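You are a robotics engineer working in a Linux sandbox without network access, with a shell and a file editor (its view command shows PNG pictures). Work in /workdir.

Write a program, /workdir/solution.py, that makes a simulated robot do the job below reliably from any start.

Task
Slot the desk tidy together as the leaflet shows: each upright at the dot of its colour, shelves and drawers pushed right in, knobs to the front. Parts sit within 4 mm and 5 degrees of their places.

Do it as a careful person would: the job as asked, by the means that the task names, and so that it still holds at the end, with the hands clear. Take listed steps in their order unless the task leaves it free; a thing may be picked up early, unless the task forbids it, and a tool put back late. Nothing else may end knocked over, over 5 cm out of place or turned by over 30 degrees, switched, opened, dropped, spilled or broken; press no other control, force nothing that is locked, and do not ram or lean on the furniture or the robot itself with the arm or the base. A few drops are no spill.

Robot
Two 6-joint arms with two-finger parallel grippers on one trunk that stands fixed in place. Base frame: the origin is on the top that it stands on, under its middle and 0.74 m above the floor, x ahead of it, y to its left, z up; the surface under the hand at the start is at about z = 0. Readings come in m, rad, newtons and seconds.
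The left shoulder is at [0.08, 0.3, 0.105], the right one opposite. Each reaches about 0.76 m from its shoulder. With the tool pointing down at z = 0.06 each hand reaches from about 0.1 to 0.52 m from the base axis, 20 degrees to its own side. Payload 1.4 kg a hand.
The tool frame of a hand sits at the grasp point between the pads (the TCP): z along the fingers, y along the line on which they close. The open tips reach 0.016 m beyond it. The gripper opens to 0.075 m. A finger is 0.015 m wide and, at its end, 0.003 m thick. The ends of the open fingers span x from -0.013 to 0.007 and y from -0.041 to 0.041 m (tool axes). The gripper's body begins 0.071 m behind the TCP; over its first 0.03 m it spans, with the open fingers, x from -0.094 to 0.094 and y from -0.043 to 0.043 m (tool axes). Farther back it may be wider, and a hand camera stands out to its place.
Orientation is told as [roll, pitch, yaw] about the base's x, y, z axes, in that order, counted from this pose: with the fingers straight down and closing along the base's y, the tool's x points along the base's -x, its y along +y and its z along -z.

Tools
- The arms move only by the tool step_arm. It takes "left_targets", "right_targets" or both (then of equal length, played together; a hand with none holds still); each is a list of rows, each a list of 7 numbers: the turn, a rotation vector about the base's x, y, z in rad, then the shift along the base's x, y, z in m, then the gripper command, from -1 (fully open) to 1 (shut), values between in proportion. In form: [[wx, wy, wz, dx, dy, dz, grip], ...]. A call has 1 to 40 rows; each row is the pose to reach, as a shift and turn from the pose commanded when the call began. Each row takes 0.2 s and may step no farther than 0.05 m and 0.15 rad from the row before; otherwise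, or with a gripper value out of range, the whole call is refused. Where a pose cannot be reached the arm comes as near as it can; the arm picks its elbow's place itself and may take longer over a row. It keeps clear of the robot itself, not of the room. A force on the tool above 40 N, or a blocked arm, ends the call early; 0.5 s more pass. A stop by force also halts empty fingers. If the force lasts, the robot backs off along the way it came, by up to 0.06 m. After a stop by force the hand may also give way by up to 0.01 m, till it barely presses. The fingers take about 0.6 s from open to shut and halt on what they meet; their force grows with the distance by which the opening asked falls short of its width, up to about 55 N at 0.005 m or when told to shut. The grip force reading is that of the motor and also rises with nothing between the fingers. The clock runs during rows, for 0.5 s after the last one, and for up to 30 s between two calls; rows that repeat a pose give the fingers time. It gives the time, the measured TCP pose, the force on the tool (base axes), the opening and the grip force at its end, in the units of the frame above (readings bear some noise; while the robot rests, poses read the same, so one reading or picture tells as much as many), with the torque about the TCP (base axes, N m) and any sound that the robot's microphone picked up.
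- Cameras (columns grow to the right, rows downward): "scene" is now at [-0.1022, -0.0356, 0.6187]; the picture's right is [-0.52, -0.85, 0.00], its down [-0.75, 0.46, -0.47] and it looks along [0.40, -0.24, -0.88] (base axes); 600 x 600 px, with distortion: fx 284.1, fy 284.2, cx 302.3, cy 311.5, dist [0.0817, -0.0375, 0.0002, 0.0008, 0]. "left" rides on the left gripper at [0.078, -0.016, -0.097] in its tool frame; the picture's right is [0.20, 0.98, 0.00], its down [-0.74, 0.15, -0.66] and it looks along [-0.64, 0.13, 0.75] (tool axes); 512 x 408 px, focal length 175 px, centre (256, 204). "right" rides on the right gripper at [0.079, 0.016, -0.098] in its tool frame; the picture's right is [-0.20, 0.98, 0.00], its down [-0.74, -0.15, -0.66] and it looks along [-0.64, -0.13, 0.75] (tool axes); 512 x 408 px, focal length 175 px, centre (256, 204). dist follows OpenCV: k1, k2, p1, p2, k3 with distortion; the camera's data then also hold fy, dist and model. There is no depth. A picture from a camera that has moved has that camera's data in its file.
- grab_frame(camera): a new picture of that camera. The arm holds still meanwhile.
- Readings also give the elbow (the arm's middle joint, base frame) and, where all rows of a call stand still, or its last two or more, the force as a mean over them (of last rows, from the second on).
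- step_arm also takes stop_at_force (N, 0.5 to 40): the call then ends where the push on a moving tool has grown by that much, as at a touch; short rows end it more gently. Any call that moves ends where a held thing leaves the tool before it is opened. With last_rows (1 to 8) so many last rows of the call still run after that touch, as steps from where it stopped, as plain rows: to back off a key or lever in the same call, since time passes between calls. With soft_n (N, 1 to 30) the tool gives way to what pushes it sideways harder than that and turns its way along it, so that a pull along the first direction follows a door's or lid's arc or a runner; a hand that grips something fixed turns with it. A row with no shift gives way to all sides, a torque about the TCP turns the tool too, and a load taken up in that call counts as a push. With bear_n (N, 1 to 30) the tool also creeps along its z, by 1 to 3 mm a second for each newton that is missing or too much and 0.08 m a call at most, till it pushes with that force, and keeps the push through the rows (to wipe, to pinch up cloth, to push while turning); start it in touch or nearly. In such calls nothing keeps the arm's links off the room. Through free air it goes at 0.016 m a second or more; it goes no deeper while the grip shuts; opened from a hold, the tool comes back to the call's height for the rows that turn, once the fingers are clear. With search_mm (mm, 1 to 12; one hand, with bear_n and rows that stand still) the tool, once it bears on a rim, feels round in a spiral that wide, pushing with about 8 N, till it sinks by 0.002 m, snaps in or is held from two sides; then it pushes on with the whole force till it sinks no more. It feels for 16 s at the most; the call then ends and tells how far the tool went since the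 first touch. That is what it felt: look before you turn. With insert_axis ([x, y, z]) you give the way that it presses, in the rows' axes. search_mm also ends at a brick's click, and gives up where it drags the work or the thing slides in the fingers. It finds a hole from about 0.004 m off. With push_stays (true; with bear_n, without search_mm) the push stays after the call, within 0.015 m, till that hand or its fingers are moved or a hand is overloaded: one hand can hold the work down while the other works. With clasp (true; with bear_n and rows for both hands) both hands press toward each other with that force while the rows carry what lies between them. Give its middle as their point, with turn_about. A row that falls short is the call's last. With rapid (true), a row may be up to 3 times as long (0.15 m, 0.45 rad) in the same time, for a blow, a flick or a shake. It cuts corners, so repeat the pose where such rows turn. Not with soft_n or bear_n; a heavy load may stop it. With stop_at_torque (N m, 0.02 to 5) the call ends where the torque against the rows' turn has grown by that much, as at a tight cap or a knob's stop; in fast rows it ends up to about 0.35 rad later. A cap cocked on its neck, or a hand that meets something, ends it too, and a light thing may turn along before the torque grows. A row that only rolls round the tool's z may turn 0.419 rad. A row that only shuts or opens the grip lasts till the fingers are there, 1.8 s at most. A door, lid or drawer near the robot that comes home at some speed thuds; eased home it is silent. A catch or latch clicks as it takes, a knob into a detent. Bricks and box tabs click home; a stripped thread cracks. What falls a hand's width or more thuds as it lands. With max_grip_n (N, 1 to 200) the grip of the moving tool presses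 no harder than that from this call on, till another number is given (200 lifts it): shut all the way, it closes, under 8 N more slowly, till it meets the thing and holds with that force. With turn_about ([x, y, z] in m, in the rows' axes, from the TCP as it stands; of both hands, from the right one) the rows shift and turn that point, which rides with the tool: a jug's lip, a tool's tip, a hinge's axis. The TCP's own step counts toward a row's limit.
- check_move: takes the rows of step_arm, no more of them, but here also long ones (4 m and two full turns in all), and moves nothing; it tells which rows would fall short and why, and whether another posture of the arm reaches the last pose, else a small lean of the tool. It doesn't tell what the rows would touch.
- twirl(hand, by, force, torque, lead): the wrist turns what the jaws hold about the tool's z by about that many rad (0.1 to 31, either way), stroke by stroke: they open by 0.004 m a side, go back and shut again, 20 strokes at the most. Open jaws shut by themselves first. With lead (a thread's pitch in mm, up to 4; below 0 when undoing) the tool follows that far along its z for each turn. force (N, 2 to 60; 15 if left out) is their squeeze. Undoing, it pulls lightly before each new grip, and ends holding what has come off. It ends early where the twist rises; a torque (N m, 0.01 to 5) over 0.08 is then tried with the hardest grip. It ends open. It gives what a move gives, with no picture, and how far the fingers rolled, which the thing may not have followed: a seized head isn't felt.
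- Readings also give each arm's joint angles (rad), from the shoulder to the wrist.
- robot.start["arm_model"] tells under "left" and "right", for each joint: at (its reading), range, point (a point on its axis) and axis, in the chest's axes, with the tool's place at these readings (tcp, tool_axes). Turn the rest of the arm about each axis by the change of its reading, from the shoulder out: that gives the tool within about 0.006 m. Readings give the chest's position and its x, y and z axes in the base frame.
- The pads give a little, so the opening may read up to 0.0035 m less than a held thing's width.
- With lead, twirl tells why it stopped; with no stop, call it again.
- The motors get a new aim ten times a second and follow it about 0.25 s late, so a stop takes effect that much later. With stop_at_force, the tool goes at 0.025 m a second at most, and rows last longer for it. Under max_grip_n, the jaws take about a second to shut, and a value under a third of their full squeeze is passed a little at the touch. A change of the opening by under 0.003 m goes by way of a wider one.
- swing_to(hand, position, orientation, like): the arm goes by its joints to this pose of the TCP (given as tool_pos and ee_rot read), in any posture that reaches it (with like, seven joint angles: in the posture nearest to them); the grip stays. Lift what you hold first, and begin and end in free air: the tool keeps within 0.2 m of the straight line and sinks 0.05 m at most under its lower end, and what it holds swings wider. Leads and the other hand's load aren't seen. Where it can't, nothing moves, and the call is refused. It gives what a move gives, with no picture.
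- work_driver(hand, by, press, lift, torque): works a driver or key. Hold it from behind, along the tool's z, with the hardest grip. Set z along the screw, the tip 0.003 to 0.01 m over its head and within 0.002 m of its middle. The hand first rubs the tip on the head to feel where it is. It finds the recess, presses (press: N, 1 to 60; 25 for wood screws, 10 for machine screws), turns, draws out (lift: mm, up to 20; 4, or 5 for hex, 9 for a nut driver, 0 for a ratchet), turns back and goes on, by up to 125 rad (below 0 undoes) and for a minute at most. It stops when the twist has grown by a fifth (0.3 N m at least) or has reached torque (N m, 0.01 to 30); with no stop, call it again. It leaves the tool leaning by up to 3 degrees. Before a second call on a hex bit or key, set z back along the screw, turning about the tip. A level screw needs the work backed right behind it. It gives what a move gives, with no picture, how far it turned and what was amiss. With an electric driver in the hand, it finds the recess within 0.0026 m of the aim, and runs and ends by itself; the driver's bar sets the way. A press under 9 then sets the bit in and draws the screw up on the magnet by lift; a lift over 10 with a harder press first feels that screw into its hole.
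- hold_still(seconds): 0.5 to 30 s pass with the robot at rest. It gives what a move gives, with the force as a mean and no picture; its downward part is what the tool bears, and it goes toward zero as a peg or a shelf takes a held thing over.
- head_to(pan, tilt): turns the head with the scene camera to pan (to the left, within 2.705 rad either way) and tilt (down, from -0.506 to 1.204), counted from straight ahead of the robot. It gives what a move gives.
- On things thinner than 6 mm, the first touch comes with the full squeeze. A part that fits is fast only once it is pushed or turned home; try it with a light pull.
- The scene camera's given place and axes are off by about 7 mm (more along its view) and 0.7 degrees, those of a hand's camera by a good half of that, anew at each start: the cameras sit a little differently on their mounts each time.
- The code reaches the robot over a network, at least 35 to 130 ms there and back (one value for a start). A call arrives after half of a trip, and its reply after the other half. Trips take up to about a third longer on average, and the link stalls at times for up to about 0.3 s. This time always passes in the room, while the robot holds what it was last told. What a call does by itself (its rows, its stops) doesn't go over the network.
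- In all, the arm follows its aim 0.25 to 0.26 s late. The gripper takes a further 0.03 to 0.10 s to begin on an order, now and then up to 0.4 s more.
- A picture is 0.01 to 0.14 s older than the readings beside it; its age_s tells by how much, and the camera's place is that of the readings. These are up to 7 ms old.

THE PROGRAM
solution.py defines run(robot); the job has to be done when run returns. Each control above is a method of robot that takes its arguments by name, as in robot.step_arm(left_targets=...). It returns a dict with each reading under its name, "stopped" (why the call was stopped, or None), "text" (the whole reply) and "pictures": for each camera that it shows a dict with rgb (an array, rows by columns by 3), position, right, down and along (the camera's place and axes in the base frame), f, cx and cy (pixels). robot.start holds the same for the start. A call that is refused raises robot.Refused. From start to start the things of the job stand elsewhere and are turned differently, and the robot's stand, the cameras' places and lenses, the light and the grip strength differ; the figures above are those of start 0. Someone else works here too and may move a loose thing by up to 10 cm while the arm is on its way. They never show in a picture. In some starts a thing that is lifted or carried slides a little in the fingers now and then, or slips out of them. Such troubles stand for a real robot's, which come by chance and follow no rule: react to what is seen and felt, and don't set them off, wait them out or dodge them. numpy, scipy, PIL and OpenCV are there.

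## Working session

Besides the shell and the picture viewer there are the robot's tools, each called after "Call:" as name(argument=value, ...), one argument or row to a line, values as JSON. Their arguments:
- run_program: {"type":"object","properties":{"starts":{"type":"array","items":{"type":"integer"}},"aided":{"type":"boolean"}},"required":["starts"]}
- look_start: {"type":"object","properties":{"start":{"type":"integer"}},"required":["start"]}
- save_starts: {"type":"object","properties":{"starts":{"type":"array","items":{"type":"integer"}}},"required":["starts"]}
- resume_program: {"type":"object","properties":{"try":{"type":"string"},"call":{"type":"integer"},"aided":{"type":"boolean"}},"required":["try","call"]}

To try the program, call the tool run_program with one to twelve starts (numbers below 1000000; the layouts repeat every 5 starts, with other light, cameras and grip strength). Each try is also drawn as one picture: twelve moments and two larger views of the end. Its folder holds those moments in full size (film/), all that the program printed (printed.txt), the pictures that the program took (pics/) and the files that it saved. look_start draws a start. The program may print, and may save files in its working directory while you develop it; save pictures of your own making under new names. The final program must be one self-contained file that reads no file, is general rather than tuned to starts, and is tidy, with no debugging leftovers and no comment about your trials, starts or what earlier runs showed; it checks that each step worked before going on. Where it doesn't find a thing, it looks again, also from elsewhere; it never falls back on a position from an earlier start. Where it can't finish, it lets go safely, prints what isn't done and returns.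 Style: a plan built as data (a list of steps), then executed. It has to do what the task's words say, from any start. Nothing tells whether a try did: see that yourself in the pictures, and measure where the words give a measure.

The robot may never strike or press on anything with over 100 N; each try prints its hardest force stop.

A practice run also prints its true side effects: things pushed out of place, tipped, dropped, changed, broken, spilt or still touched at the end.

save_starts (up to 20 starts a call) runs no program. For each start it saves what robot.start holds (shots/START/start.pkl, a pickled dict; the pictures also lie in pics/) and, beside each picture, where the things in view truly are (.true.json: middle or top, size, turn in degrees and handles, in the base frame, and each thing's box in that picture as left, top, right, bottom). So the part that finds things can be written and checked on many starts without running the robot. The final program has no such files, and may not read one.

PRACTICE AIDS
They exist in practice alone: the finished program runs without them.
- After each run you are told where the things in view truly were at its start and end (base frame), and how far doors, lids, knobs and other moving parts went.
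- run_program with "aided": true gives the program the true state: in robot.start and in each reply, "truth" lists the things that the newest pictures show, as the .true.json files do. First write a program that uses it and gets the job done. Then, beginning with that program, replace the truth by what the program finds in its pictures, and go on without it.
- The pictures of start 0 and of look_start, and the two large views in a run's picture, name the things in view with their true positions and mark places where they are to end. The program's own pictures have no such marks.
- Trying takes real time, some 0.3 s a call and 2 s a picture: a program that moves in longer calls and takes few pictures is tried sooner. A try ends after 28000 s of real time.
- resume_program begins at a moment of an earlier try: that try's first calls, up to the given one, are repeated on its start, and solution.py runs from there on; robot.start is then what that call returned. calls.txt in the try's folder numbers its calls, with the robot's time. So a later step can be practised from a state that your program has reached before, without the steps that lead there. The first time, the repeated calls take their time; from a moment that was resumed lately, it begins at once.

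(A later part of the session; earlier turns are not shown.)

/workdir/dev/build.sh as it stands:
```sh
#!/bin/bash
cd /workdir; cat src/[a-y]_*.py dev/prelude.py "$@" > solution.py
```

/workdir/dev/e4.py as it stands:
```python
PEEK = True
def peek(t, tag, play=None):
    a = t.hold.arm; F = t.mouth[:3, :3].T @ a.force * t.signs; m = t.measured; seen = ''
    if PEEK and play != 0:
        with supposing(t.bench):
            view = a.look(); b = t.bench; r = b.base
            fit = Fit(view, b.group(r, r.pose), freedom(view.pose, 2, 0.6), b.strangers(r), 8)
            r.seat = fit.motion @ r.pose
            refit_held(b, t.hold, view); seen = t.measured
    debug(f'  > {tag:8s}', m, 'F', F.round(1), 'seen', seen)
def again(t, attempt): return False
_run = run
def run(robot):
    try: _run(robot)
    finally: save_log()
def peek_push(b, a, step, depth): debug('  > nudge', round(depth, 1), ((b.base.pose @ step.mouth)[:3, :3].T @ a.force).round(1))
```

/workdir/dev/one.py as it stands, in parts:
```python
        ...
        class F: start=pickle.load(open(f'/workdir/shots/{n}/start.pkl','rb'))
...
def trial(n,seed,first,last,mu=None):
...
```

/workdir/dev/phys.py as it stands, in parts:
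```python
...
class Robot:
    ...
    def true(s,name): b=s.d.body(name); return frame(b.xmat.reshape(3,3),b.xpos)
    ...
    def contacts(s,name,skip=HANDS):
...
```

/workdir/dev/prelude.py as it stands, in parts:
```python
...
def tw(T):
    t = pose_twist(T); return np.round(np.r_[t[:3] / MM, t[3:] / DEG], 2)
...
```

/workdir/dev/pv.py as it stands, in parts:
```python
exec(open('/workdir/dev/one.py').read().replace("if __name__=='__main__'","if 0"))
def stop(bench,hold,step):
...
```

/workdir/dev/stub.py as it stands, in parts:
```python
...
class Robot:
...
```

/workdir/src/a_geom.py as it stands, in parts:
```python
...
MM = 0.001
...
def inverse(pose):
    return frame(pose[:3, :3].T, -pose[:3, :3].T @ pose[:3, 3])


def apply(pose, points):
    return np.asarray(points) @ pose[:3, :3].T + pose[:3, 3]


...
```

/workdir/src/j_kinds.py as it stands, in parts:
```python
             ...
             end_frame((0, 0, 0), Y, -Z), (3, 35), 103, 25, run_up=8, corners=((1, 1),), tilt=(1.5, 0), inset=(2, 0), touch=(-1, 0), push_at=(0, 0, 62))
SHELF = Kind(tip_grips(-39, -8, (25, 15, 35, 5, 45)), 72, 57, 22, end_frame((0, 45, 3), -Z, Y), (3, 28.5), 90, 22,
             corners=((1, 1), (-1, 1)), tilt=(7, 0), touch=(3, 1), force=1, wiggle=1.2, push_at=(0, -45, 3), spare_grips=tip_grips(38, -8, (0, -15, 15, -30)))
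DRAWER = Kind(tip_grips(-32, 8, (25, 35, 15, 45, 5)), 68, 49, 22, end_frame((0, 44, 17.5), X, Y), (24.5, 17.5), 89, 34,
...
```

```bash
cd /workdir && cat dev/phys.py dev/one.py dev/o.sh dev/many.sh dev/l.sh dev/stubs.sh dev/tl.sh
```

```text
"""My own rough contact model of the arms and the kit, with a stand-in for the picture fits."""
import sys,pickle,time,types,glob,os
import mujoco
mod=types.ModuleType('sol'); sys.modules['sol']=mod; g=mod.__dict__; g['STUB']=1
for f in sorted(glob.glob(os.environ.get('SRC','/workdir/src')+'/[a-y]_*.py'))+['/workdir/dev/prelude.py']: exec(compile(open(f).read(),f,'exec'),g)
globals().update({k:v for k,v in g.items() if not k.startswith('__')})
def S(v): return ' '.join('%.7g'%x for x in np.ravel(v))
def quat(R): q=Rotation.from_matrix(R[:3,:3]).as_quat(); return np.r_[q[3],q[:3]]
CELLS={'upright':[(-60,60,0,20),(-60,60,20,134),(-60,21.7,134,150),(28.3,60,134,150)],'board':[(-200,200,0,20),(-200,200,20,200)],
 'rail':[(-200,200,14,40),(-200,200,40,80)]+[(a,b,0,14) for a,b in zip((-200,-96.5,-36.5,36.5,96.5),(-96.5,-36.5,36.5,96.5,200))],
 'panel':[(-50,50,-1,62),(-50,0,62,80),(0,50,62,80)]}
def pieces(name,shape):
    solids=shape.solids
    if name=='long holder':
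        solids=[block(-125,125,-55,55,0,5)]+[block(-125,125,a,b,5,20) for a,b in ((-55,-39.6),(-32.4,-3.6),(3.6,32.4),(39.6,55))]
        solids+=[block(*sorted((s*h,s*125)),y-3.6,y+3.6,5,20) for y,h in ((-36,35.6),(0,111.6),(36,80.6)) for s in (1,-1)]
    if name=='short holder':
        e=[-80]+[x+s for x in (-57,-19,19,57) for s in (-5.1,5.1)]+[80]
        solids=[block(-80,80,-50,50,0,5),block(-80,80,-50,-36.6,5,20),block(-80,80,30.6,50,5,20)]+[block(a,b,-36.6,30.6,5,20) for a,b in zip(e[::2],e[1::2])]
    cells=CELLS.get(name.split()[-1],[(-999,999,-999,999)])
    for p in solids:
        for a,b,c,d in cells:
            o=band(p.corner/MM,0,a+1e-4,b-1e-4)
            if len(o)>2: o=band(o,1,c+1e-4,d-1e-4)
            if len(o)<3: continue
            o=np.array(o)
            if abs(np.sum(o[:,0]*np.roll(o[:,1],-1)-o[:,1]*np.roll(o[:,0],-1)))<1: continue
            o=o.round(2)*MM; o=o[ConvexHull(o).vertices]
            V=np.r_[p.lift(o,p.low),p.lift(o,p.high)]
            if name=='lemon panel': V[:,0]*=34.72/35
            if name in SHELVES: V[:,0]*=28.25/28.5
            yield V
class Robot:
    class Refused(Exception): pass
    def __init__(s,n,seed,poses,joints=None,mu=None,frozen=(),welded=()):
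        s.rng=r=np.random.default_rng(seed); s.mu=mu=mu or r.uniform(.35,.8)
        s.start=pickle.load(open(f'/workdir/shots/{n}/start.pkl','rb')); s.r=dict(s.start); s.t=0; s.calls=s.looks=0; s.peak=0; s.hook=None
        s.link={h:Linkage(h) for h in HANDS}
        P={h:frame(Rotation.from_euler('xyz',s.r[h+'_ee_rot']).as_matrix()@TOOL_DOWN,s.r[h+'_tool_pos']) for h in HANDS}
        s.mount={h:inverse(P[h])@View(s.start['pictures'][h]).read for h in HANDS}
        s.mount_err={h:twist_pose(r.normal(size=6)*np.repeat((.4*MM,.1*DEG),3)) for h in HANDS}
        s.off={h:r.normal(size=6)*np.array((.7,.7,.7,1.8,1.8,1.8))*DEG for h in HANDS}
        s.kit=g['_kit'](); assets=[]; body=[]; act=[]; eq=[]
        def geom(V,extra):
            lo,hi=V.min(0),V.max(0)
            if len(V)==8 and np.allclose(np.minimum(abs(V-lo),abs(V-hi)),0,atol=1e-6): return f'<geom type="box" pos="{S((lo+hi)/2)}" size="{S((hi-lo)/2)}" {extra}/>'
            assets.append(f'<mesh name="m{len(assets)}" vertex="{S(V)}"/>'); return f'<geom type="mesh" mesh="m{len(assets)-1}" {extra}/>'
        extra=''
        for name,T in sorted(poses.items(),key=lambda e:e[0]=='base'):
            G=''.join(geom(V,f'density="600" friction="{mu} .005 .0001" contype="{4 if name in frozen else 1}" conaffinity="{3 if name in frozen else 7}"') for V in pieces(name,s.kit[name].shape))
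            k=name.split()[-1]; k='shelf' if name in SHELVES else k
            box=dict(upright=(-4.5,4.5,-48,42,20,148),board=(-101,101,-3,3,20,124),rail=(-111,111,-3,3,14,67),panel=(-35,35,-3,3,0,74),shelf=(-28.25,28.25,-45,45,0,6),drawer=(-24.5,24.5,-44,44,0,35),base=(-31.75,31.75,-36,30,5,20)).get(k)
            if box: G+=geom(grid(box[:2],box[2:4],box[4:])*MM,'mass="0" contype="8" conaffinity="0"')
            if name in welded: T=inverse(poses['base'])@T; extra+=f'<body name="{name}" pos="{S(T[:3,3])}" quat="{S(quat(T))}">{G}</body>'; continue
            body.append(f'<body name="{name}" pos="{S(T[:3,3])}" quat="{S(quat(T))}">{"" if name in frozen else "<freejoint/>"}{G}{extra*(name=="base")}</body>')
        for h in HANDS:
            L=s.link[h]; sd=L.side; fr=FRICTION*STIFFNESS*r.uniform(.8,1.25,6); gc=r.uniform(.93,.98)
            spec=[(L.foot,(0,0,0),(0,0,-sd),.5,(0,0,0)),((.02,0,0),(0,0,0),Y,1.2,(0,0,.13)),((0,0,UPPER_ARM),(0,-np.pi/2,0),Y,.9,FOREARM/2),(FOREARM,(0,-np.pi/2,0),Y,.35,(0,0,-.04)),
                  ((0,0,-WRIST_DROP),(-sd*np.pi/2,0,0),(sd,0,0),.35,(0,0,-.02)),((0,0,0),(0,0,0),(0,0,sd),.5,(0,0,-.07))]
            x=''
            for k,(p,e,a,m,c) in enumerate(spec):
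                x+=f'<body pos="{S(p)}" quat="{S(quat(turn(e)))}" gravcomp="{gc}"><inertial pos="{S(c)}" mass="{m}" diaginertia=".002 .002 .001"/><joint name="{h}{k}" axis="{S(a)}" armature="{.03 if k<3 else .004}" frictionloss="{fr[k]}" solimpfriction=".9999 .9999 .001" solreffriction=".004 1"/>'
                if k in (0,4,5): x+=f'<joint name="{h}b{k}" axis="{S(a)}" armature=".002" damping=".3" stiffness="{30 if k==0 else 3}" range="{S(np.array((-1,1))*(.06 if k==0 else .2)*DEG)}" solreflimit=".006 1"/>'
                act.append(f'<position name="{h}{k}" joint="{h}{k}" kp="{STIFFNESS[k]}" kv="{5 if k<3 else 1.5}"/>')
            lumps=gripper_lumps(0); C='contype="2" conaffinity="5" mass="0"'
            x+=f'<body name="{h}" pos="{S(TOOL_DOWN@TOOL_FROM_WRIST)}" quat="{S(quat(TOOL_DOWN))}">'+''.join(geom(V,C) for V in lumps[6:])
            for i,side in enumerate((-1,1)):
                x+=f'<body name="{h}f{i}" gravcomp="1"><inertial pos="0 0 -.03" mass=".05" diaginertia="1e-4 1e-4 1e-4"/><joint name="{h}f{i}" type="slide" axis="0 {side} 0" range="0 .0375" armature=".3"/>'
                for V in lumps[3*i:3*i+3]:
                    V=V.copy(); V[:,1]=side*np.maximum(abs(V[:,1]),1.2*MM); x+=geom(V,C+' friction=".6 .005 .0001"')
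                x+=f'<geom type="box" pos="0 {side*.0015} .0105" size=".004 .0015 .0055" mass="0" contype="0" conaffinity="8" priority="1" friction=".47 .005 .0001" solref=".005 1" solimp=".97 .99 .001"/></body>'
                act.append(f'<position name="{h}f{i}" joint="{h}f{i}" kp="22000" kv="250" forcerange="-55 55"/>')
            eq.append(f'<joint joint1="{h}f0" joint2="{h}f1" solref=".004 1" solimp=".999 .999 .001"/>')
            body.append(x+'</body>'*7)
        xml=f'''<mujoco><compiler angle="radian" boundmass="1e-5" boundinertia="1e-9"/><option timestep="0.002" integrator="implicitfast" cone="elliptic" impratio="300" tolerance="1e-6"><flag multiccd="enable"/></option>
        <default><geom solref=".004 1" solimp=".98 .995 .001"/></default><asset>{"".join(assets)}</asset>
        <worldbody><geom name="table" type="plane" size="2 2 .1" contype="4" conaffinity="3" priority="1" friction=".65 .005 .0001"/>{"".join(body)}</worldbody>
        <equality>{"".join(eq)}</equality><actuator>{"".join(act)}</actuator></mujoco>'''
        s.m=m=mujoco.MjModel.from_xml_string(xml); s.d=d=mujoco.MjData(m); s.names=list(poses)
        s.qa={h:[m.joint(f'{h}{k}').qposadr[0] for k in range(6)] for h in HANDS}; s.fa={h:[m.joint(f'{h}f{k}').qposadr[0] for k in range(2)] for h in HANDS}
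        s.ca={h:[m.actuator(f'{h}{k}').id for k in range(6)] for h in HANDS}; s.ga={h:[m.actuator(f'{h}f{k}').id for k in range(2)] for h in HANDS}
        s.cmd={}; s.w={}; s.aimw={}
        for h in HANDS:
            q=s.link[h].joints(P[h]) if joints is None else joints-s.off[h]
            s.cmd[h]=s.link[h].pose(q); d.qpos[s.qa[h]]=d.ctrl[s.ca[h]]=q+s.off[h]; d.qpos[s.fa[h]]=d.ctrl[s.ga[h]]=s.w[h]=s.aimw[h]=.0375
        s.tick(5); s.start=dict(s.reply()); s.start['pictures']={**s.start['pictures'],**{h:s.grab_frame(h)['pictures'][h] for h in HANDS}}
    def true(s,name): b=s.d.body(name); return frame(b.xmat.reshape(3,3),b.xpos)
    def place(s,name,T):
        a=s.m.jnt_qposadr[s.m.body(name).jntadr[0]]; s.d.qpos[a:a+7]=np.r_[T[:3,3],quat(T)]; mujoco.mj_forward(s.m,s.d)
    def contacts(s,name,skip=HANDS):
        out=[]; i=s.m.body(name).id; f=np.zeros(6)
        for k,c in enumerate(s.d.contact):
            a,b=s.m.geom_bodyid[c.geom]
            if i in (a,b):
                o=s.m.body(a if b==i else b).name
                if o.startswith(skip): continue
                mujoco.mj_contactForce(s.m,s.d,k,f); F=c.frame.reshape(3,3).T@f[:3]*(1 if b==i else -1)
                if norm(F)>.02: out.append((o,c.pos.copy(),F))
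        return out
    def tick(s,n=1):
        for _ in range(n):
            for _ in range(5):
                for h in HANDS: s.w[h]+=np.clip(s.aimw[h]-s.w[h],-.0013,.0013); s.d.ctrl[s.ga[h]]=s.w[h] if s.aimw[h]>0 or s.w[h]>0 else -.003
                mujoco.mj_step(s.m,s.d,10)
            s.t+=.1
            if s.hook: s.hook(s)
    def reply(s):
        for h in HANDS:
            q=s.d.qpos[s.qa[h]]; Q=s.link[h].pose(q-s.off[h]); J=s.link[h].twists(q); W=np.linalg.lstsq(J.T,-STIFFNESS*(s.d.ctrl[s.ca[h]]-q),rcond=1e-4)[0]
            s.r.update({h+'_tool_pos':Q[:3,3].tolist(),h+'_ee_rot':Rotation.from_matrix(Q[:3,:3]@TOOL_DOWN).as_euler('xyz').tolist(),h+'_opening':max(0,s.d.qpos[s.fa[h]].sum()-.0006*(s.aimw[h]==0)),h+'_contact_force':W[:3],'t':s.t,'stopped':None,'text':''})
        return dict(s.r)
    def step_arm(s,**k):
        s.calls+=1; s.tick()
        H=[h for h in HANDS if h+'_targets' in k]; P=dict(s.cmd); n=len(k[H[0]+'_targets']); assert n<=40
        for i in range(n):
            Q={}
            for h in H:
                r=np.array(k[h+'_targets'][i]); Q[h]=frame(turn(r[:3])@P[h][:3,:3],P[h][:3,3]+r[3:6]); d=pose_twist(inverse(s.cmd[h])@Q[h])
                if not(norm(d[:3])<=.05 and norm(d[3:])<=.15): raise s.Refused('step')
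                s.aimw[h]=(1-r[6])/2*.0375
            for share in (.5,1):
                for h in H:
                    c=s.link[h].joints(between(s.cmd[h],Q[h],share))
                    if np.isfinite(c).all(): s.d.ctrl[s.ca[h]]=np.clip(c,*JOINT_RANGE)+s.off[h]
                s.tick()
            s.cmd.update(Q)
        s.tick(5); return s.reply()
    def hold_still(s,seconds): s.tick(int(seconds*10)); return s.reply()
    def grab_frame(s,camera):
        s.looks+=1; p=dict(s.start['pictures'][camera])
        if camera!='scene':
            C=s.link[camera].pose(s.d.qpos[s.qa[camera]]-s.off[camera])@s.mount[camera]; p.update(position=C[:3,3],right=C[:3,0],down=C[:3,1],along=C[:3,2])
            p['true']=s.true(camera)@s.mount[camera]@s.mount_err[camera]
        p['world']={k:s.true(k) for k in s.names}; p['noise']=s.rng.integers(1<<30)
        return {'pictures':{camera:p}}
    def head_to(s,**k): return s.reply()
_vi=View.__init__
def view_init(s,p): _vi(s,p); s.true=p.get('true',s.read); s.world=p.get('world'); s.noise=p.get('noise',0); s.head='true' not in p
View.__init__=view_init
def seen_pose(view,name):
    r=np.random.default_rng(view.noise+len(name)); T=view.world[name]; k=3 if view.head else 1
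    return view.pose@inverse(view.true)@T@twist_pose(r.normal(size=6)*np.repeat((.25*MM,.12*DEG),3)*k)
class FakeFit(Fit):
    def __init__(s,view,bodies,twists,others=(),reach=10,traced=None):
        shape,pose=bodies[0]; name=NAMES.get(id(shape)); s.amounts=np.zeros(twists.shape[1]); s.motion=np.eye(4); s.quality=.9; s.count=300; s.doubt=twists@twists.T*1e-2
        if name is None or name not in view.world: return
        T=seen_pose(view,name); pts=shape.points[::max(1,len(shape.points)//60)]; eye=inverse(view.pose)
        if 'upright' in name and abs(apply(inverse(T),view.pose[:3,3])[0])<.03 and view.world[name][2,3]>.012:
            e=np.random.default_rng(view.noise).normal(size=3); T=T@at(z=125)@twist_pose(np.r_[0,e[0]*MM*.7,e[1]*MM*.7,e[2]*.7*DEG,0,0])@at(z=-125)
        want=view.pixels(apply(eye@T,pts)); ok=(apply(eye@T,pts)[:,2]>.03)&np.all((want>0)&(want<view.size),1)
        if ok.sum()<6: s.quality=0.; s.count=0; return
        pts,want=pts[ok],want[ok]; f=lambda a:(view.pixels(apply(eye@screw(twists@a)@pose,pts))-want).ravel()
        if np.median(norm(f(s.amounts).reshape(-1,2)))>reach*1.3: s.quality=.22; return
        for _ in range(3):
            e=f(s.amounts); J=np.stack([(f(s.amounts+d*.01)-e)*100 for d in np.eye(len(s.amounts))],1); H=J.T@J/.6**2+np.eye(J.shape[1])
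            s.amounts=np.clip(s.amounts-np.linalg.solve(H,J.T@e/.6**2+s.amounts),-4,4)
        s.motion=screw(twists@s.amounts); s.doubt=twists@np.linalg.solve(H,twists.T)
        s.quality=.2+.6*np.exp(-.25*np.sum(f(s.amounts).reshape(-1,2)**2,1)/.8**2).mean()
g['Fit']=FakeFit
def locate(self,view,root,area):
    T=seen_pose(view,root.name); ok=np.all((T[:2,3]>area[0]-.02)&(T[:2,3]<area[1]+.02)) and T[2,2]>.95
    return T,.8*ok
Bench.locate=locate
ORDER=(('green',-57),('red',-19),('blue',19),('yellow',57))
def sort_uprights(b,v):
    for c,x in ORDER: b.things[c+' upright'].seat=at(x)
    return True
g['sort_uprights']=sort_uprights; g['keep']=lambda *a:None; g['save_log']=lambda:None
def layout(n,rng=None):
    T=g['_kit']()
    for k,v in LAYOUTS.items(): T[k].put(None,on_table(*v[n%5][:2],v[n%5][2]*DEG)@shift(y=0.006*('drawer' in k)))
    for c,x in ORDER: T[c+' upright'].seat=at(x)
    return T
def errors(r,steps):
    B=inverse(r.true('base')); out={}
    for st in steps:
        if st.parts:
            E=[inverse(st.home)@B@r.true(p) for p in st.parts if p in r.names]; mid=r.kit[st.parts[0]].shape.middle
            out[st.title]=min(((round(norm(apply(e,mid)-mid)/MM,1),round(norm(turn_vector(e))/DEG,1)) for e in E))
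    return out
"""python3 one.py LAYOUT SEED FIRST [LAST]: some steps in my contact model, the earlier ones taken as done"""
exec(open('/workdir/dev/phys.py').read())
def base_pose(n):
    f=f'/tmp/basepose{n}.pkl'
    if not os.path.exists(f):
        class F: start=pickle.load(open(f'/workdir/shots/{n}/start.pkl','rb'))
        b=Bench(F); set_layout(b,n%5); pickle.dump(best_base_pose(b,[s for s in PLAN if s.parts])[1],open(f,'wb'))
    return pickle.load(open(f,'rb'))
def trial(n,seed,first,last,mu=None):
    T=layout(n); e=np.random.default_rng(seed).normal(size=3); T['base'].put(None,base_pose(n)@on_table(e[0]*.003,e[1]*.003,e[2]*1.5*DEG)); done={}
    for st in PLAN[2:first]:
        p=[p for p in st.parts if p not in done][0]; done[p]=st.home; T[p].put(T['base'],st.home)
    busy={'base',*done,*[p for st in PLAN[first:last+1] for p in st.parts]}; busy|={T[p].root.name for p in busy}
    busy|={k for k,t in T.items() if t.root.name in busy}
    r=Robot(n,seed,{k:t.pose for k,t in T.items()},PARKED,mu,[k for k in T if k not in busy],[p for p in done if 'WELD' in os.environ or first>7]); b=Bench(r); R[:]=[r]
    for k,t in T.items():
        if t.carrier is None: b.stand(b.things[k],t.pose,2)
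        else: b.things[k].put(b.things[t.carrier.name],t.seat)
    for a in b.arms:
        a.offsets=r.off[a.hand]+r.rng.normal(size=6)*.25*DEG; a.calibrated=True; i=b.doubt.span[a]; b.doubt.matrix[i,i]=.3**2
    i=b.doubt.span[b.head]; b.doubt.matrix[i,i]*=.01
    B0=r.true('base'); note=''; t0=time.time(); COUNT[:]=[0]
    try:
        for st in PLAN[first:last+1]: debug('STEP',st.title); st.action(b,st)
    except Trouble as t: note=str(t)
    E=errors(r,PLAN[:last+1]); worst=max(E.values(),key=lambda v:max(v[0]/4,v[1]/5)); d=tw(inverse(B0)@r.true('base'))
    ok=worst[0]<3 and worst[1]<4 and not note
    print(f'RESULT {"ok  " if ok else "FAIL"} layout {n} seed {seed} step {first} mu {r.mu:.2f} tucks {COUNT[0]} worst {worst} base {d[[0,1,5]].round(0)} sim {r.t:.0f} cpu {time.time()-t0:.0f} {note}',flush=True)
    return r,b
R=[]; COUNT=[0]
def peek(t,tag,play=None):
    r=R[0]; M=r.true('base')@t.step.mouth@t.corner; p=t.hold.part; w=pose_twist(inverse(M)@r.true(p.name)@t.kind.end@t.corner); COUNT[0]+=tag=='hover'
    C=[f"{o.split()[0]}@{(apply(inverse(M),x)*t.signs/MM).round(0)}{(F@M[:3,:3]*t.signs).round(1)}" for o,x,F in sorted(r.contacts(p.name),key=lambda c:-norm(c[2]))[:3]]
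    debug(f'  > {tag:8s}',t.measured.round(1),'true',np.r_[w[:3]*t.signs/MM,w[3:]/t.turn_signs].round(1),*C)
def peek_push(b,a,step,depth):
    r=R[0]; M=r.true('base')@step.mouth; p=min([p for p in step.parts],key=lambda p:norm((inverse(M)@r.true(p)@step.kind.end)[:2,3])); w=tw(inverse(M)@r.true(p)@step.kind.end)
    C=[f"{o.split()[0]}@{(apply(inverse(M),x)/MM).round(0)}{(F@M[:3,:3]).round(1)}" for o,x,F in sorted(r.contacts(p,'?'),key=lambda c:-norm(c[2]))[:4]]
    debug('  > nudge',round(depth,1),'true',w.round(1),*C)
g['peek_push']=peek_push; g['peek']=peek; g['trace']=lambda a:NOW.__setitem__(0,a.reply['t']); g['again']=lambda *a:False
if __name__=='__main__':
    a=list(map(int,sys.argv[1:])); trial(a[0],a[1],a[2],a[-1])
#!/bin/bash
export OMP_NUM_THREADS=1 OPENBLAS_NUM_THREADS=1; cd /workdir/dev
python3 one.py "$@" 2>&1 | awk '/STEP|Trace/{o=1} o' | grep -vE "settle|learn|offsets|find |refit|travel" | sed 's/\[ */[/g; s/ *\]/]/g; s/  */ /g' | cut -c1-230
#!/bin/bash
# many.sh "layouts" "seeds" "steps"
export OMP_NUM_THREADS=1 OPENBLAS_NUM_THREADS=1; cd /workdir/dev; mkdir -p /tmp/m
for t in $3; do for l in $1; do for s in $2; do echo $l $s $t; done; done; done | xargs -P2 -L1 sh -c 'python3 one.py $0 $(($1+100*$0+1000*$2)) $2 > /tmp/m/$0_$1_$2.txt 2>&1; tail -1 /tmp/m/$0_$1_$2.txt | cut -c8-170 | sed "s/\[ */[/g; s/ *\]/]/g; s/  */ /g"'
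#!/bin/bash
cat /tmp/m/$1.txt | awk '/STEP|Trace/{o=1} o' | grep -vE "settle|learn|offsets|find |refit|travel" | sed 's/\[ */[/g; s/ *\]/]/g; s/  */ /g' | cut -c1-${2:-230}
#!/bin/bash
cd /workdir/dev
echo "${STARTS:-0 6 2 3 4}" | tr ' ' '\n' | OMP_NUM_THREADS=1 OPENBLAS_NUM_THREADS=1 xargs -P2 -I{} sh -c "python3 stub.py {} $* > /tmp/s{}.txt 2>&1"
for n in ${STARTS:-0 6 2 3 4}; do echo "--- $n: poses tried $(grep -c 'base pose' /tmp/s$n.txt)"; grep "base pose" /tmp/s$n.txt | tail -1 | cut -c1-170; grep -E "Stopped|cpu|Error|File|together|route failed" /tmp/s$n.txt | cut -c1-150 | tail -5; done
#!/bin/bash
grep -E "STEP|== tuck|  > |NOTE|hold |gripped|seen [a-z]|pushed" /workdir/runs/$1/debug.txt | awk '/STEP 2/{o=1} o' | sed 's/\[ */[/g; s/ *\]/]/g; s/  */ /g' | cut -c1-170
```

View /workdir/start0/pics/000_scene.png

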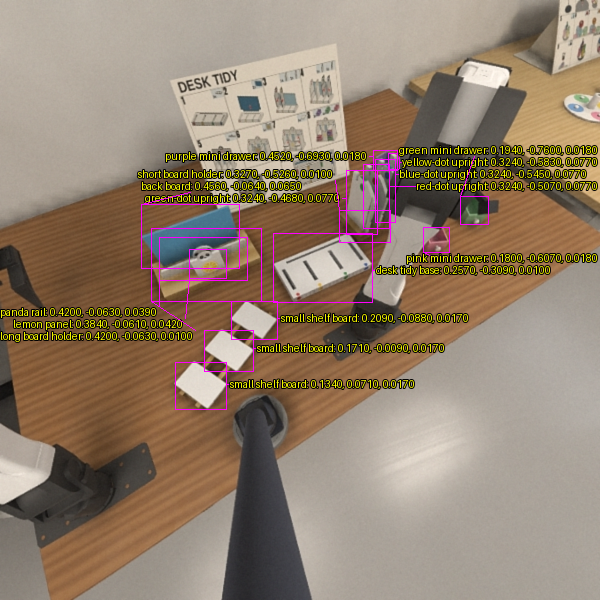

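```bash
cd /workdir && sed -i 's|pos="0 {side\*.0015} .0105" size=".004 .0015 .0055"|pos="0 {side*.0015} .007" size=".004 .0015 .009"|' dev/phys.py && grep -c '.009" mass' dev/phys.py; dev/o.sh 2 1 9 | tail -40
```

```text
1
 0.0 STEP push in the left shelf
 0.0 hold push in the left shelf shelf 1 left 1 42 0.15
 11.9 gripped shelf 1 [-0.09 0.19 -0.04 -0.04 0.01 0.] 0.05506986180180529
 14.9 held shelf 1 0.29 300 [2.43 -0.26 2.36 0.82 1.6 0.76]
 14.9 held shelf 1 0.8 300 [2.08 -0.52 8.86 0.81 8.94 0.77]
 14.9 == tuck shelf 1 0 [1 1 1]
 29.7 grip 0.05258405314703368
RESULT FAIL layout 2 seed 1 step 9 mu 0.58 tucks 0 worst (107.5, 1.5) base [0. 0. -0.] sim 30 cpu 3 the shelf 1 is not between the fingers
```

```bash
cd /workdir/dev && cat > /tmp/q.py <<'E'
import sys
sys.argv=['x']
src=open('/workdir/dev/one.py').read().replace("if __name__=='__main__':","if 0:")
exec(src)
def hook(s):
    if 11<s.t<31 and round(s.t*10)%10==0:
        T=inverse(s.true('left')); C=s.contacts('shelf 1','?')
        print(round(s.t,1),tw(T@s.true('shelf 1')),[(o,(apply(T,x)/MM).round(1).tolist(),(F@s.true('left')[:3,:3]).round(1).tolist()) for o,x,F in C][:8])
_i=Robot.__init__
def init(s,*a,**k): _i(s,*a,**k); s.hook=hook
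Robot.__init__=init
trial(2,1,9,9)
E
python3 /tmp/q.py 2>&1 | grep -E "^[0-9]+\.[0-9] \[" | cut -c1-420 | head -24
```

```text
12.0 [ -39.57    0.41   17.51  118.36 -119.59  -15.98] [('leftf0', [-4.0, -28.0, 1.5], [0.1, 12.3, -0.0]), ('leftf0', [-4.0, -28.0, 7.7], [-0.1, 11.3, -0.0]), ('leftf0', [1.9, -28.1, -0.1], [0.2, 15.9, 0.2]), ('leftf0', [3.5, -28.1, 5.6], [-0.1, 15.6, 0.3]), ('leftf1', [-4.0, 28.1, 7.7], [-0.2, -13.6, -0.3]), ('leftf1', [-4.0, 28.0, 1.4], [0.1, -12.5, -0.3]), ('leftf1', [4.0, 28.0, 5.5], [-0.1, -9.7, 0.0]), ('leftf1'
13.0 [ -41.6     0.75   16.29  114.15 -115.63  -20.63] [('leftf0', [-1.0, -28.1, -2.0], [0.2, 16.5, 0.1]), ('leftf0', [-4.0, -28.0, 2.0], [-0.4, 10.1, -0.3]), ('leftf0', [-0.0, -28.0, 0.4], [-0.1, 13.4, 0.3]), ('leftf0', [-4.0, -28.0, -2.0], [0.2, 14.9, -0.4]), ('leftf1', [-4.0, 28.1, 0.7], [-0.4, -17.4, -0.3]), ('leftf1', [0.1, 28.0, -2.0], [0.2, -11.7, 0.3]), ('leftf1', [0.4, 28.0, -1.0], [0.0, -12.7, 0.4]), ('left
14.0 [ -41.78    0.84   16.08  113.01 -114.56  -22.02] [('leftf0', [-1.1, -28.0, -2.0], [0.1, 15.7, 0.4]), ('leftf0', [-4.0, -28.0, 0.5], [-0.8, 10.9, -0.7]), ('leftf0', [-0.7, -28.0, -1.0], [-0.3, 14.1, 0.6]), ('leftf0', [-4.0, -28.0, -2.0], [0.1, 14.3, -0.8]), ('leftf1', [-4.0, 28.1, -1.0], [-0.0, -20.2, -0.3]), ('leftf1', [-1.6, 28.0, -2.0], [0.5, -16.7, 0.8]), ('leftf1', [-4.0, 28.0, -2.0], [0.5, -18.0, -0.3])]
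15.0 [ -41.17    0.76   15.95  112.91 -114.56  -23.27] [('leftf0', [-0.4, -28.0, -2.0], [-0.1, 15.2, 0.6]), ('leftf0', [-4.0, -28.0, -0.2], [-0.7, 11.6, -0.7]), ('leftf0', [-0.4, -28.0, -1.8], [-0.2, 15.1, 0.6]), ('leftf0', [-4.0, -28.0, -2.0], [-0.1, 13.1, -0.7]), ('leftf1', [-4.0, 28.1, -0.9], [0.1, -19.9, -0.4]), ('leftf1', [-1.5, 28.0, -2.0], [0.5, -16.6, 0.7]), ('leftf1', [-4.0, 28.0, -2.0], [0.6, -18.5, -0.3])]
16.0 [ -41.11    0.75   16.11  112.78 -114.41  -23.47] [('leftf0', [-0.4, -28.0, -2.0], [-0.2, 15.2, 0.6]), ('leftf0', [-4.0, -28.0, -0.2], [-0.7, 11.6, -0.6]), ('leftf0', [-0.4, -28.0, -1.8], [-0.2, 15.1, 0.6]), ('leftf0', [-4.0, -28.0, -2.0], [-0.2, 13.1, -0.7]), ('leftf1', [-4.0, 28.1, -0.9], [0.1, -19.9, -0.3]), ('leftf1', [-1.6, 28.0, -2.0], [0.5, -16.6, 0.6]), ('leftf1', [-4.0, 28.0, -2.0], [0.6, -18.5, -0.3])]
17.0 [ -41.09    0.75   16.3   112.65 -114.26  -23.66] [('leftf0', [-0.5, -28.0, -2.0], [-0.2, 15.2, 0.5]), ('leftf0', [-4.0, -28.0, -0.2], [-0.7, 11.6, -0.5]), ('leftf0', [-0.4, -28.0, -1.8], [-0.2, 15.0, 0.5]), ('leftf0', [-4.0, -28.0, -2.0], [-0.2, 13.2, -0.6]), ('leftf1', [-4.0, 28.0, -0.9], [0.1, -19.9, -0.3]), ('leftf1', [-1.6, 28.0, -2.0], [0.5, -16.6, 0.5]), ('leftf1', [-4.0, 28.0, -2.0], [0.5, -18.4, -0.3])]
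18.0 [ -41.07    0.74   16.47  112.54 -114.12  -23.83] [('leftf0', [-0.6, -28.0, -2.0], [-0.2, 15.2, 0.4]), ('leftf0', [-4.0, -28.0, -0.1], [-0.7, 11.6, -0.5]), ('leftf0', [-0.4, -28.0, -1.8], [-0.2, 15.0, 0.5]), ('leftf0', [-4.0, -28.0, -2.0], [-0.2, 13.2, -0.5]), ('leftf1', [-4.0, 28.0, -0.9], [0.1, -19.9, -0.3]), ('leftf1', [-1.6, 28.0, -2.0], [0.5, -16.7, 0.5]), ('leftf1', [-4.0, 28.0, -2.0], [0.5, -18.4, -0.3])]
19.0 [ -41.      0.77   16.58  112.4  -114.08  -24.06] [('leftf0', [-0.6, -28.0, -2.0], [-0.2, 15.2, 0.5]), ('leftf0', [-4.0, -28.0, -0.2], [-0.7, 11.6, -0.5]), ('leftf0', [-0.5, -28.0, -1.8], [-0.2, 15.1, 0.5]), ('leftf0', [-4.0, -28.0, -2.0], [-0.2, 13.1, -0.5]), ('leftf1', [-4.0, 28.1, -0.8], [0.1, -20.0, -0.3]), ('leftf1', [-1.5, 28.0, -2.0], [0.5, -16.5, 0.5]), ('leftf1', [-4.0, 28.0, -2.0], [0.5, -18.5, -0.3])]
20.0 [ -40.94    0.77   16.71  112.3  -113.96  -24.22] [('leftf0', [-0.6, -28.0, -2.0], [-0.2, 15.2, 0.5]), ('leftf0', [-4.0, -28.0, -0.2], [-0.7, 11.6, -0.5]), ('leftf0', [-0.5, -28.0, -1.8], [-0.2, 15.1, 0.5]), ('leftf0', [-4.0, -28.0, -2.0], [-0.2, 13.1, -0.6]), ('leftf1', [-4.0, 28.1, -0.8], [0.1, -20.0, -0.3]), ('leftf1', [-1.5, 28.0, -2.0], [0.5, -16.5, 0.6]), ('leftf1', [-4.0, 28.0, -2.0], [0.5, -18.5, -0.3])]
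21.0 [ -40.89    0.77   16.86  112.19 -113.84  -24.4 ] [('leftf0', [-0.6, -28.0, -2.0], [-0.1, 15.2, 0.5]), ('leftf0', [-4.0, -28.0, -0.1], [-0.7, 11.6, -0.6]), ('leftf0', [-0.5, -28.0, -1.8], [-0.2, 15.1, 0.6]), ('leftf0', [-4.0, -28.0, -2.0], [-0.1, 13.1, -0.6]), ('leftf1', [-4.0, 28.1, -0.8], [0.0, -20.0, -0.3]), ('leftf1', [-1.5, 28.0, -2.0], [0.5, -16.5, 0.6]), ('leftf1', [-4.0, 28.0, -2.0], [0.5, -18.5, -0.3])]
22.0 [ -40.84    0.76   17.03  112.07 -113.71  -24.59] [('leftf0', [-0.6, -28.0, -2.0], [-0.1, 15.2, 0.6]), ('leftf0', [-4.0, -28.0, -0.1], [-0.7, 11.6, -0.6]), ('leftf0', [-0.5, -28.0, -1.8], [-0.2, 15.0, 0.6]), ('leftf0', [-4.0, -28.0, -2.0], [-0.1, 13.2, -0.7]), ('leftf1', [-4.0, 28.1, -0.8], [0.0, -20.0, -0.4]), ('leftf1', [-1.4, 28.0, -2.0], [0.5, -16.5, 0.7]), ('leftf1', [-4.0, 28.0, -2.0], [0.5, -18.5, -0.3])]
23.0 [ -40.79    0.76   17.21  111.94 -113.57  -24.79] [('leftf0', [-0.6, -28.0, -2.0], [-0.1, 15.2, 0.6]), ('leftf0', [-4.0, -28.0, -0.1], [-0.8, 11.6, -0.7]), ('leftf0', [-0.5, -28.0, -1.7], [-0.2, 15.0, 0.7]), ('leftf0', [-4.0, -28.0, -2.0], [-0.1, 13.2, -0.7]), ('leftf1', [-4.0, 28.1, -0.8], [-0.0, -20.1, -0.4]), ('leftf1', [-1.4, 28.0, -2.0], [0.5, -16.5, 0.8]), ('leftf1', [-4.0, 28.0, -2.0], [0.5, -18.4, -0.4])
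24.0 [ -40.73    0.69   17.37  111.9  -113.3   -24.87] [('leftf0', [-0.6, -28.0, -2.0], [-0.1, 15.1, 0.6]), ('leftf0', [-4.0, -28.0, 0.0], [-0.8, 11.7, -0.7]), ('leftf0', [-0.4, -28.0, -1.7], [-0.2, 14.8, 0.6]), ('leftf0', [-4.0, -28.0, -2.0], [-0.1, 13.5, -0.7]), ('leftf1', [-4.0, 28.0, -0.8], [-0.0, -19.9, -0.4]), ('leftf1', [-1.5, 28.0, -2.0], [0.5, -16.8, 0.7]), ('leftf1', [-4.0, 28.0, -2.0], [0.5, -18.3, -0.3])]
25.0 [ -40.66    0.69   17.53  111.78 -113.15  -25.07] [('leftf0', [-0.6, -28.0, -2.0], [-0.1, 15.0, 0.6]), ('leftf0', [-4.0, -28.0, 0.0], [-0.8, 11.7, -0.7]), ('leftf0', [-0.5, -28.0, -1.7], [-0.2, 14.8, 0.7]), ('leftf0', [-4.0, -28.0, -2.0], [-0.1, 13.5, -0.8]), ('leftf1', [-4.0, 28.0, -0.8], [-0.1, -19.9, -0.4]), ('leftf1', [-1.5, 28.0, -2.0], [0.5, -16.8, 0.8]), ('leftf1', [-4.0, 28.0, -2.0], [0.5, -18.2, -0.4])]
26.0 [ -40.59    0.68   17.68  111.66 -113.    -25.25] [('leftf0', [-0.6, -28.0, -2.0], [-0.1, 15.0, 0.6]), ('leftf0', [-4.0, -28.0, 0.1], [-0.8, 11.7, -0.6]), ('leftf0', [-0.4, -28.0, -1.7], [-0.2, 14.8, 0.6]), ('leftf0', [-4.0, -28.0, -2.0], [-0.1, 13.5, -0.7]), ('leftf1', [-4.0, 28.0, -0.8], [-0.0, -19.9, -0.3]), ('leftf1', [-1.5, 28.0, -2.0], [0.5, -16.9, 0.7]), ('leftf1', [-4.0, 28.0, -2.0], [0.5, -18.2, -0.3])]
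27.0 [ -40.52    0.67   17.83  111.54 -112.86  -25.44] [('leftf0', [-0.6, -28.0, -2.0], [-0.1, 15.0, 0.5]), ('leftf0', [-4.0, -28.0, 0.1], [-0.8, 11.7, -0.6]), ('leftf0', [-0.4, -28.0, -1.7], [-0.2, 14.7, 0.6]), ('leftf0', [-4.0, -28.0, -2.0], [-0.1, 13.6, -0.7]), ('leftf1', [-4.0, 28.0, -0.8], [-0.0, -19.9, -0.3]), ('leftf1', [-1.5, 28.0, -2.0], [0.5, -16.9, 0.7]), ('leftf1', [-4.0, 28.0, -2.0], [0.5, -18.2, -0.3])]
28.0 [ -40.44    0.67   17.99  111.41 -112.72  -25.63] [('leftf0', [-0.6, -28.0, -2.0], [-0.1, 15.0, 0.6]), ('leftf0', [-4.0, -28.0, 0.1], [-0.8, 11.7, -0.7]), ('leftf0', [-0.4, -28.0, -1.7], [-0.2, 14.7, 0.7]), ('leftf0', [-4.0, -28.0, -2.0], [-0.1, 13.6, -0.7]), ('leftf1', [-4.0, 28.0, -0.7], [-0.0, -19.9, -0.4]), ('leftf1', [-1.5, 28.0, -2.0], [0.5, -16.9, 0.7]), ('leftf1', [-4.0, 28.0, -2.0], [0.5, -18.2, -0.4])]
29.0 [ -40.37    0.67   18.14  111.29 -112.57  -25.82] [('leftf0', [-0.6, -28.0, -2.0], [-0.1, 15.0, 0.6]), ('leftf0', [-4.0, -28.0, 0.1], [-0.8, 11.7, -0.6]), ('leftf0', [-0.4, -28.0, -1.7], [-0.2, 14.7, 0.6]), ('leftf0', [-4.0, -28.0, -2.0], [-0.1, 13.6, -0.7]), ('leftf1', [-4.0, 28.0, -0.7], [-0.0, -19.9, -0.3]), ('leftf1', [-1.5, 28.0, -2.0], [0.5, -16.9, 0.7]), ('leftf1', [-4.0, 28.0, -2.0], [0.5, -18.2, -0.3])]
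```

```bash
cd /workdir && sed -i 's/tip_grips(-39, -8,/tip_grips(-39, -5,/; s/tip_grips(38, -8,/tip_grips(38, -5,/' src/j_kinds.py && rm -f /tmp/basepose*.pkl && time dev/stubs.sh
```

```text
--- 0: poses tried 1
  27.4 base pose [ 280.  -294.     0.    -0.    -0.  -142.5] 0.073 0.016 [0.19 0.18 0.2  0.14 0.13 0.14 0.08 0.23 0.11 0.13 0.2  0.08 0.08]
 286.4 route failed 0.025 [0.01 0.02] [374, 31] [-0.74  0.31  1.35  1.32  1.43 -0.73] [-0.37 -0.7   2.15  1.42  1.62  0.55]
Stopped: no hand can bring the shelf 1 to its place. Not done: push in the upper right shelf; push in the pink drawer; push in the mint drawer; push i
cpu 18.601616382598877 sim 628.0000000000003 looks 155 calls 256
--- 6: poses tried 1
  36.0 base pose [325.  117.    0.    0.    0.  -67.5] 0.12 0.033 [0.05 0.22 0.23 0.23 0.23 0.06 0.14 0.14 0.16 0.14 0.11 0.21 0.25]
The desk tidy is together.
cpu 25.84838604927063 sim 1009.6000000000017 looks 232 calls 404
--- 2: poses tried 6
  36.6 base pose [280.  104.    0.    0.    0.  -67.5] 0.062 0.013 [0.04 0.22 0.16 0.23 0.23 0.1  0.16 0.07 0.2  0.18 0.02 0.04 0.13]
 129.0 route failed 0.025 [0.01 0.02] [98, 332] [ 1.45 -0.44  2.23  1.17  2.43  1.34] [1.46 0.38 1.48 0.64 2.3  0.86]
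The desk tidy is together.
cpu 34.750652551651 sim 1045.2000000000016 looks 237 calls 417
--- 3: poses tried 1
  37.2 base pose [295.  144.    0.    0.    0.  -67.5] 0.096 0.026 [0.04 0.21 0.13 0.23 0.23 0.11 0.17 0.15 0.21 0.22 0.12 0.05 0.18]
The desk tidy is together.
cpu 30.9146249294281 sim 1055.200000000002 looks 237 calls 419
--- 4: poses tried 1
  38.6 base pose [325.  75.   0.   0.   0. -75.] 0.086 0.031 [0.1  0.22 0.08 0.23 0.2  0.18 0.25 0.18 0.25 0.25 0.09 0.16 0.22]
The desk tidy is together.
cpu 27.27619242668152 sim 996.4000000000018 looks 227 calls 388
real	1m22.236s
user	2m14.697s
sys	0m3.410s
```

```bash
cd /workdir && dev/build.sh dev/e4.py && python3 -c "import ast;ast.parse(open('solution.py').read())"
```

```text
(no output)
```

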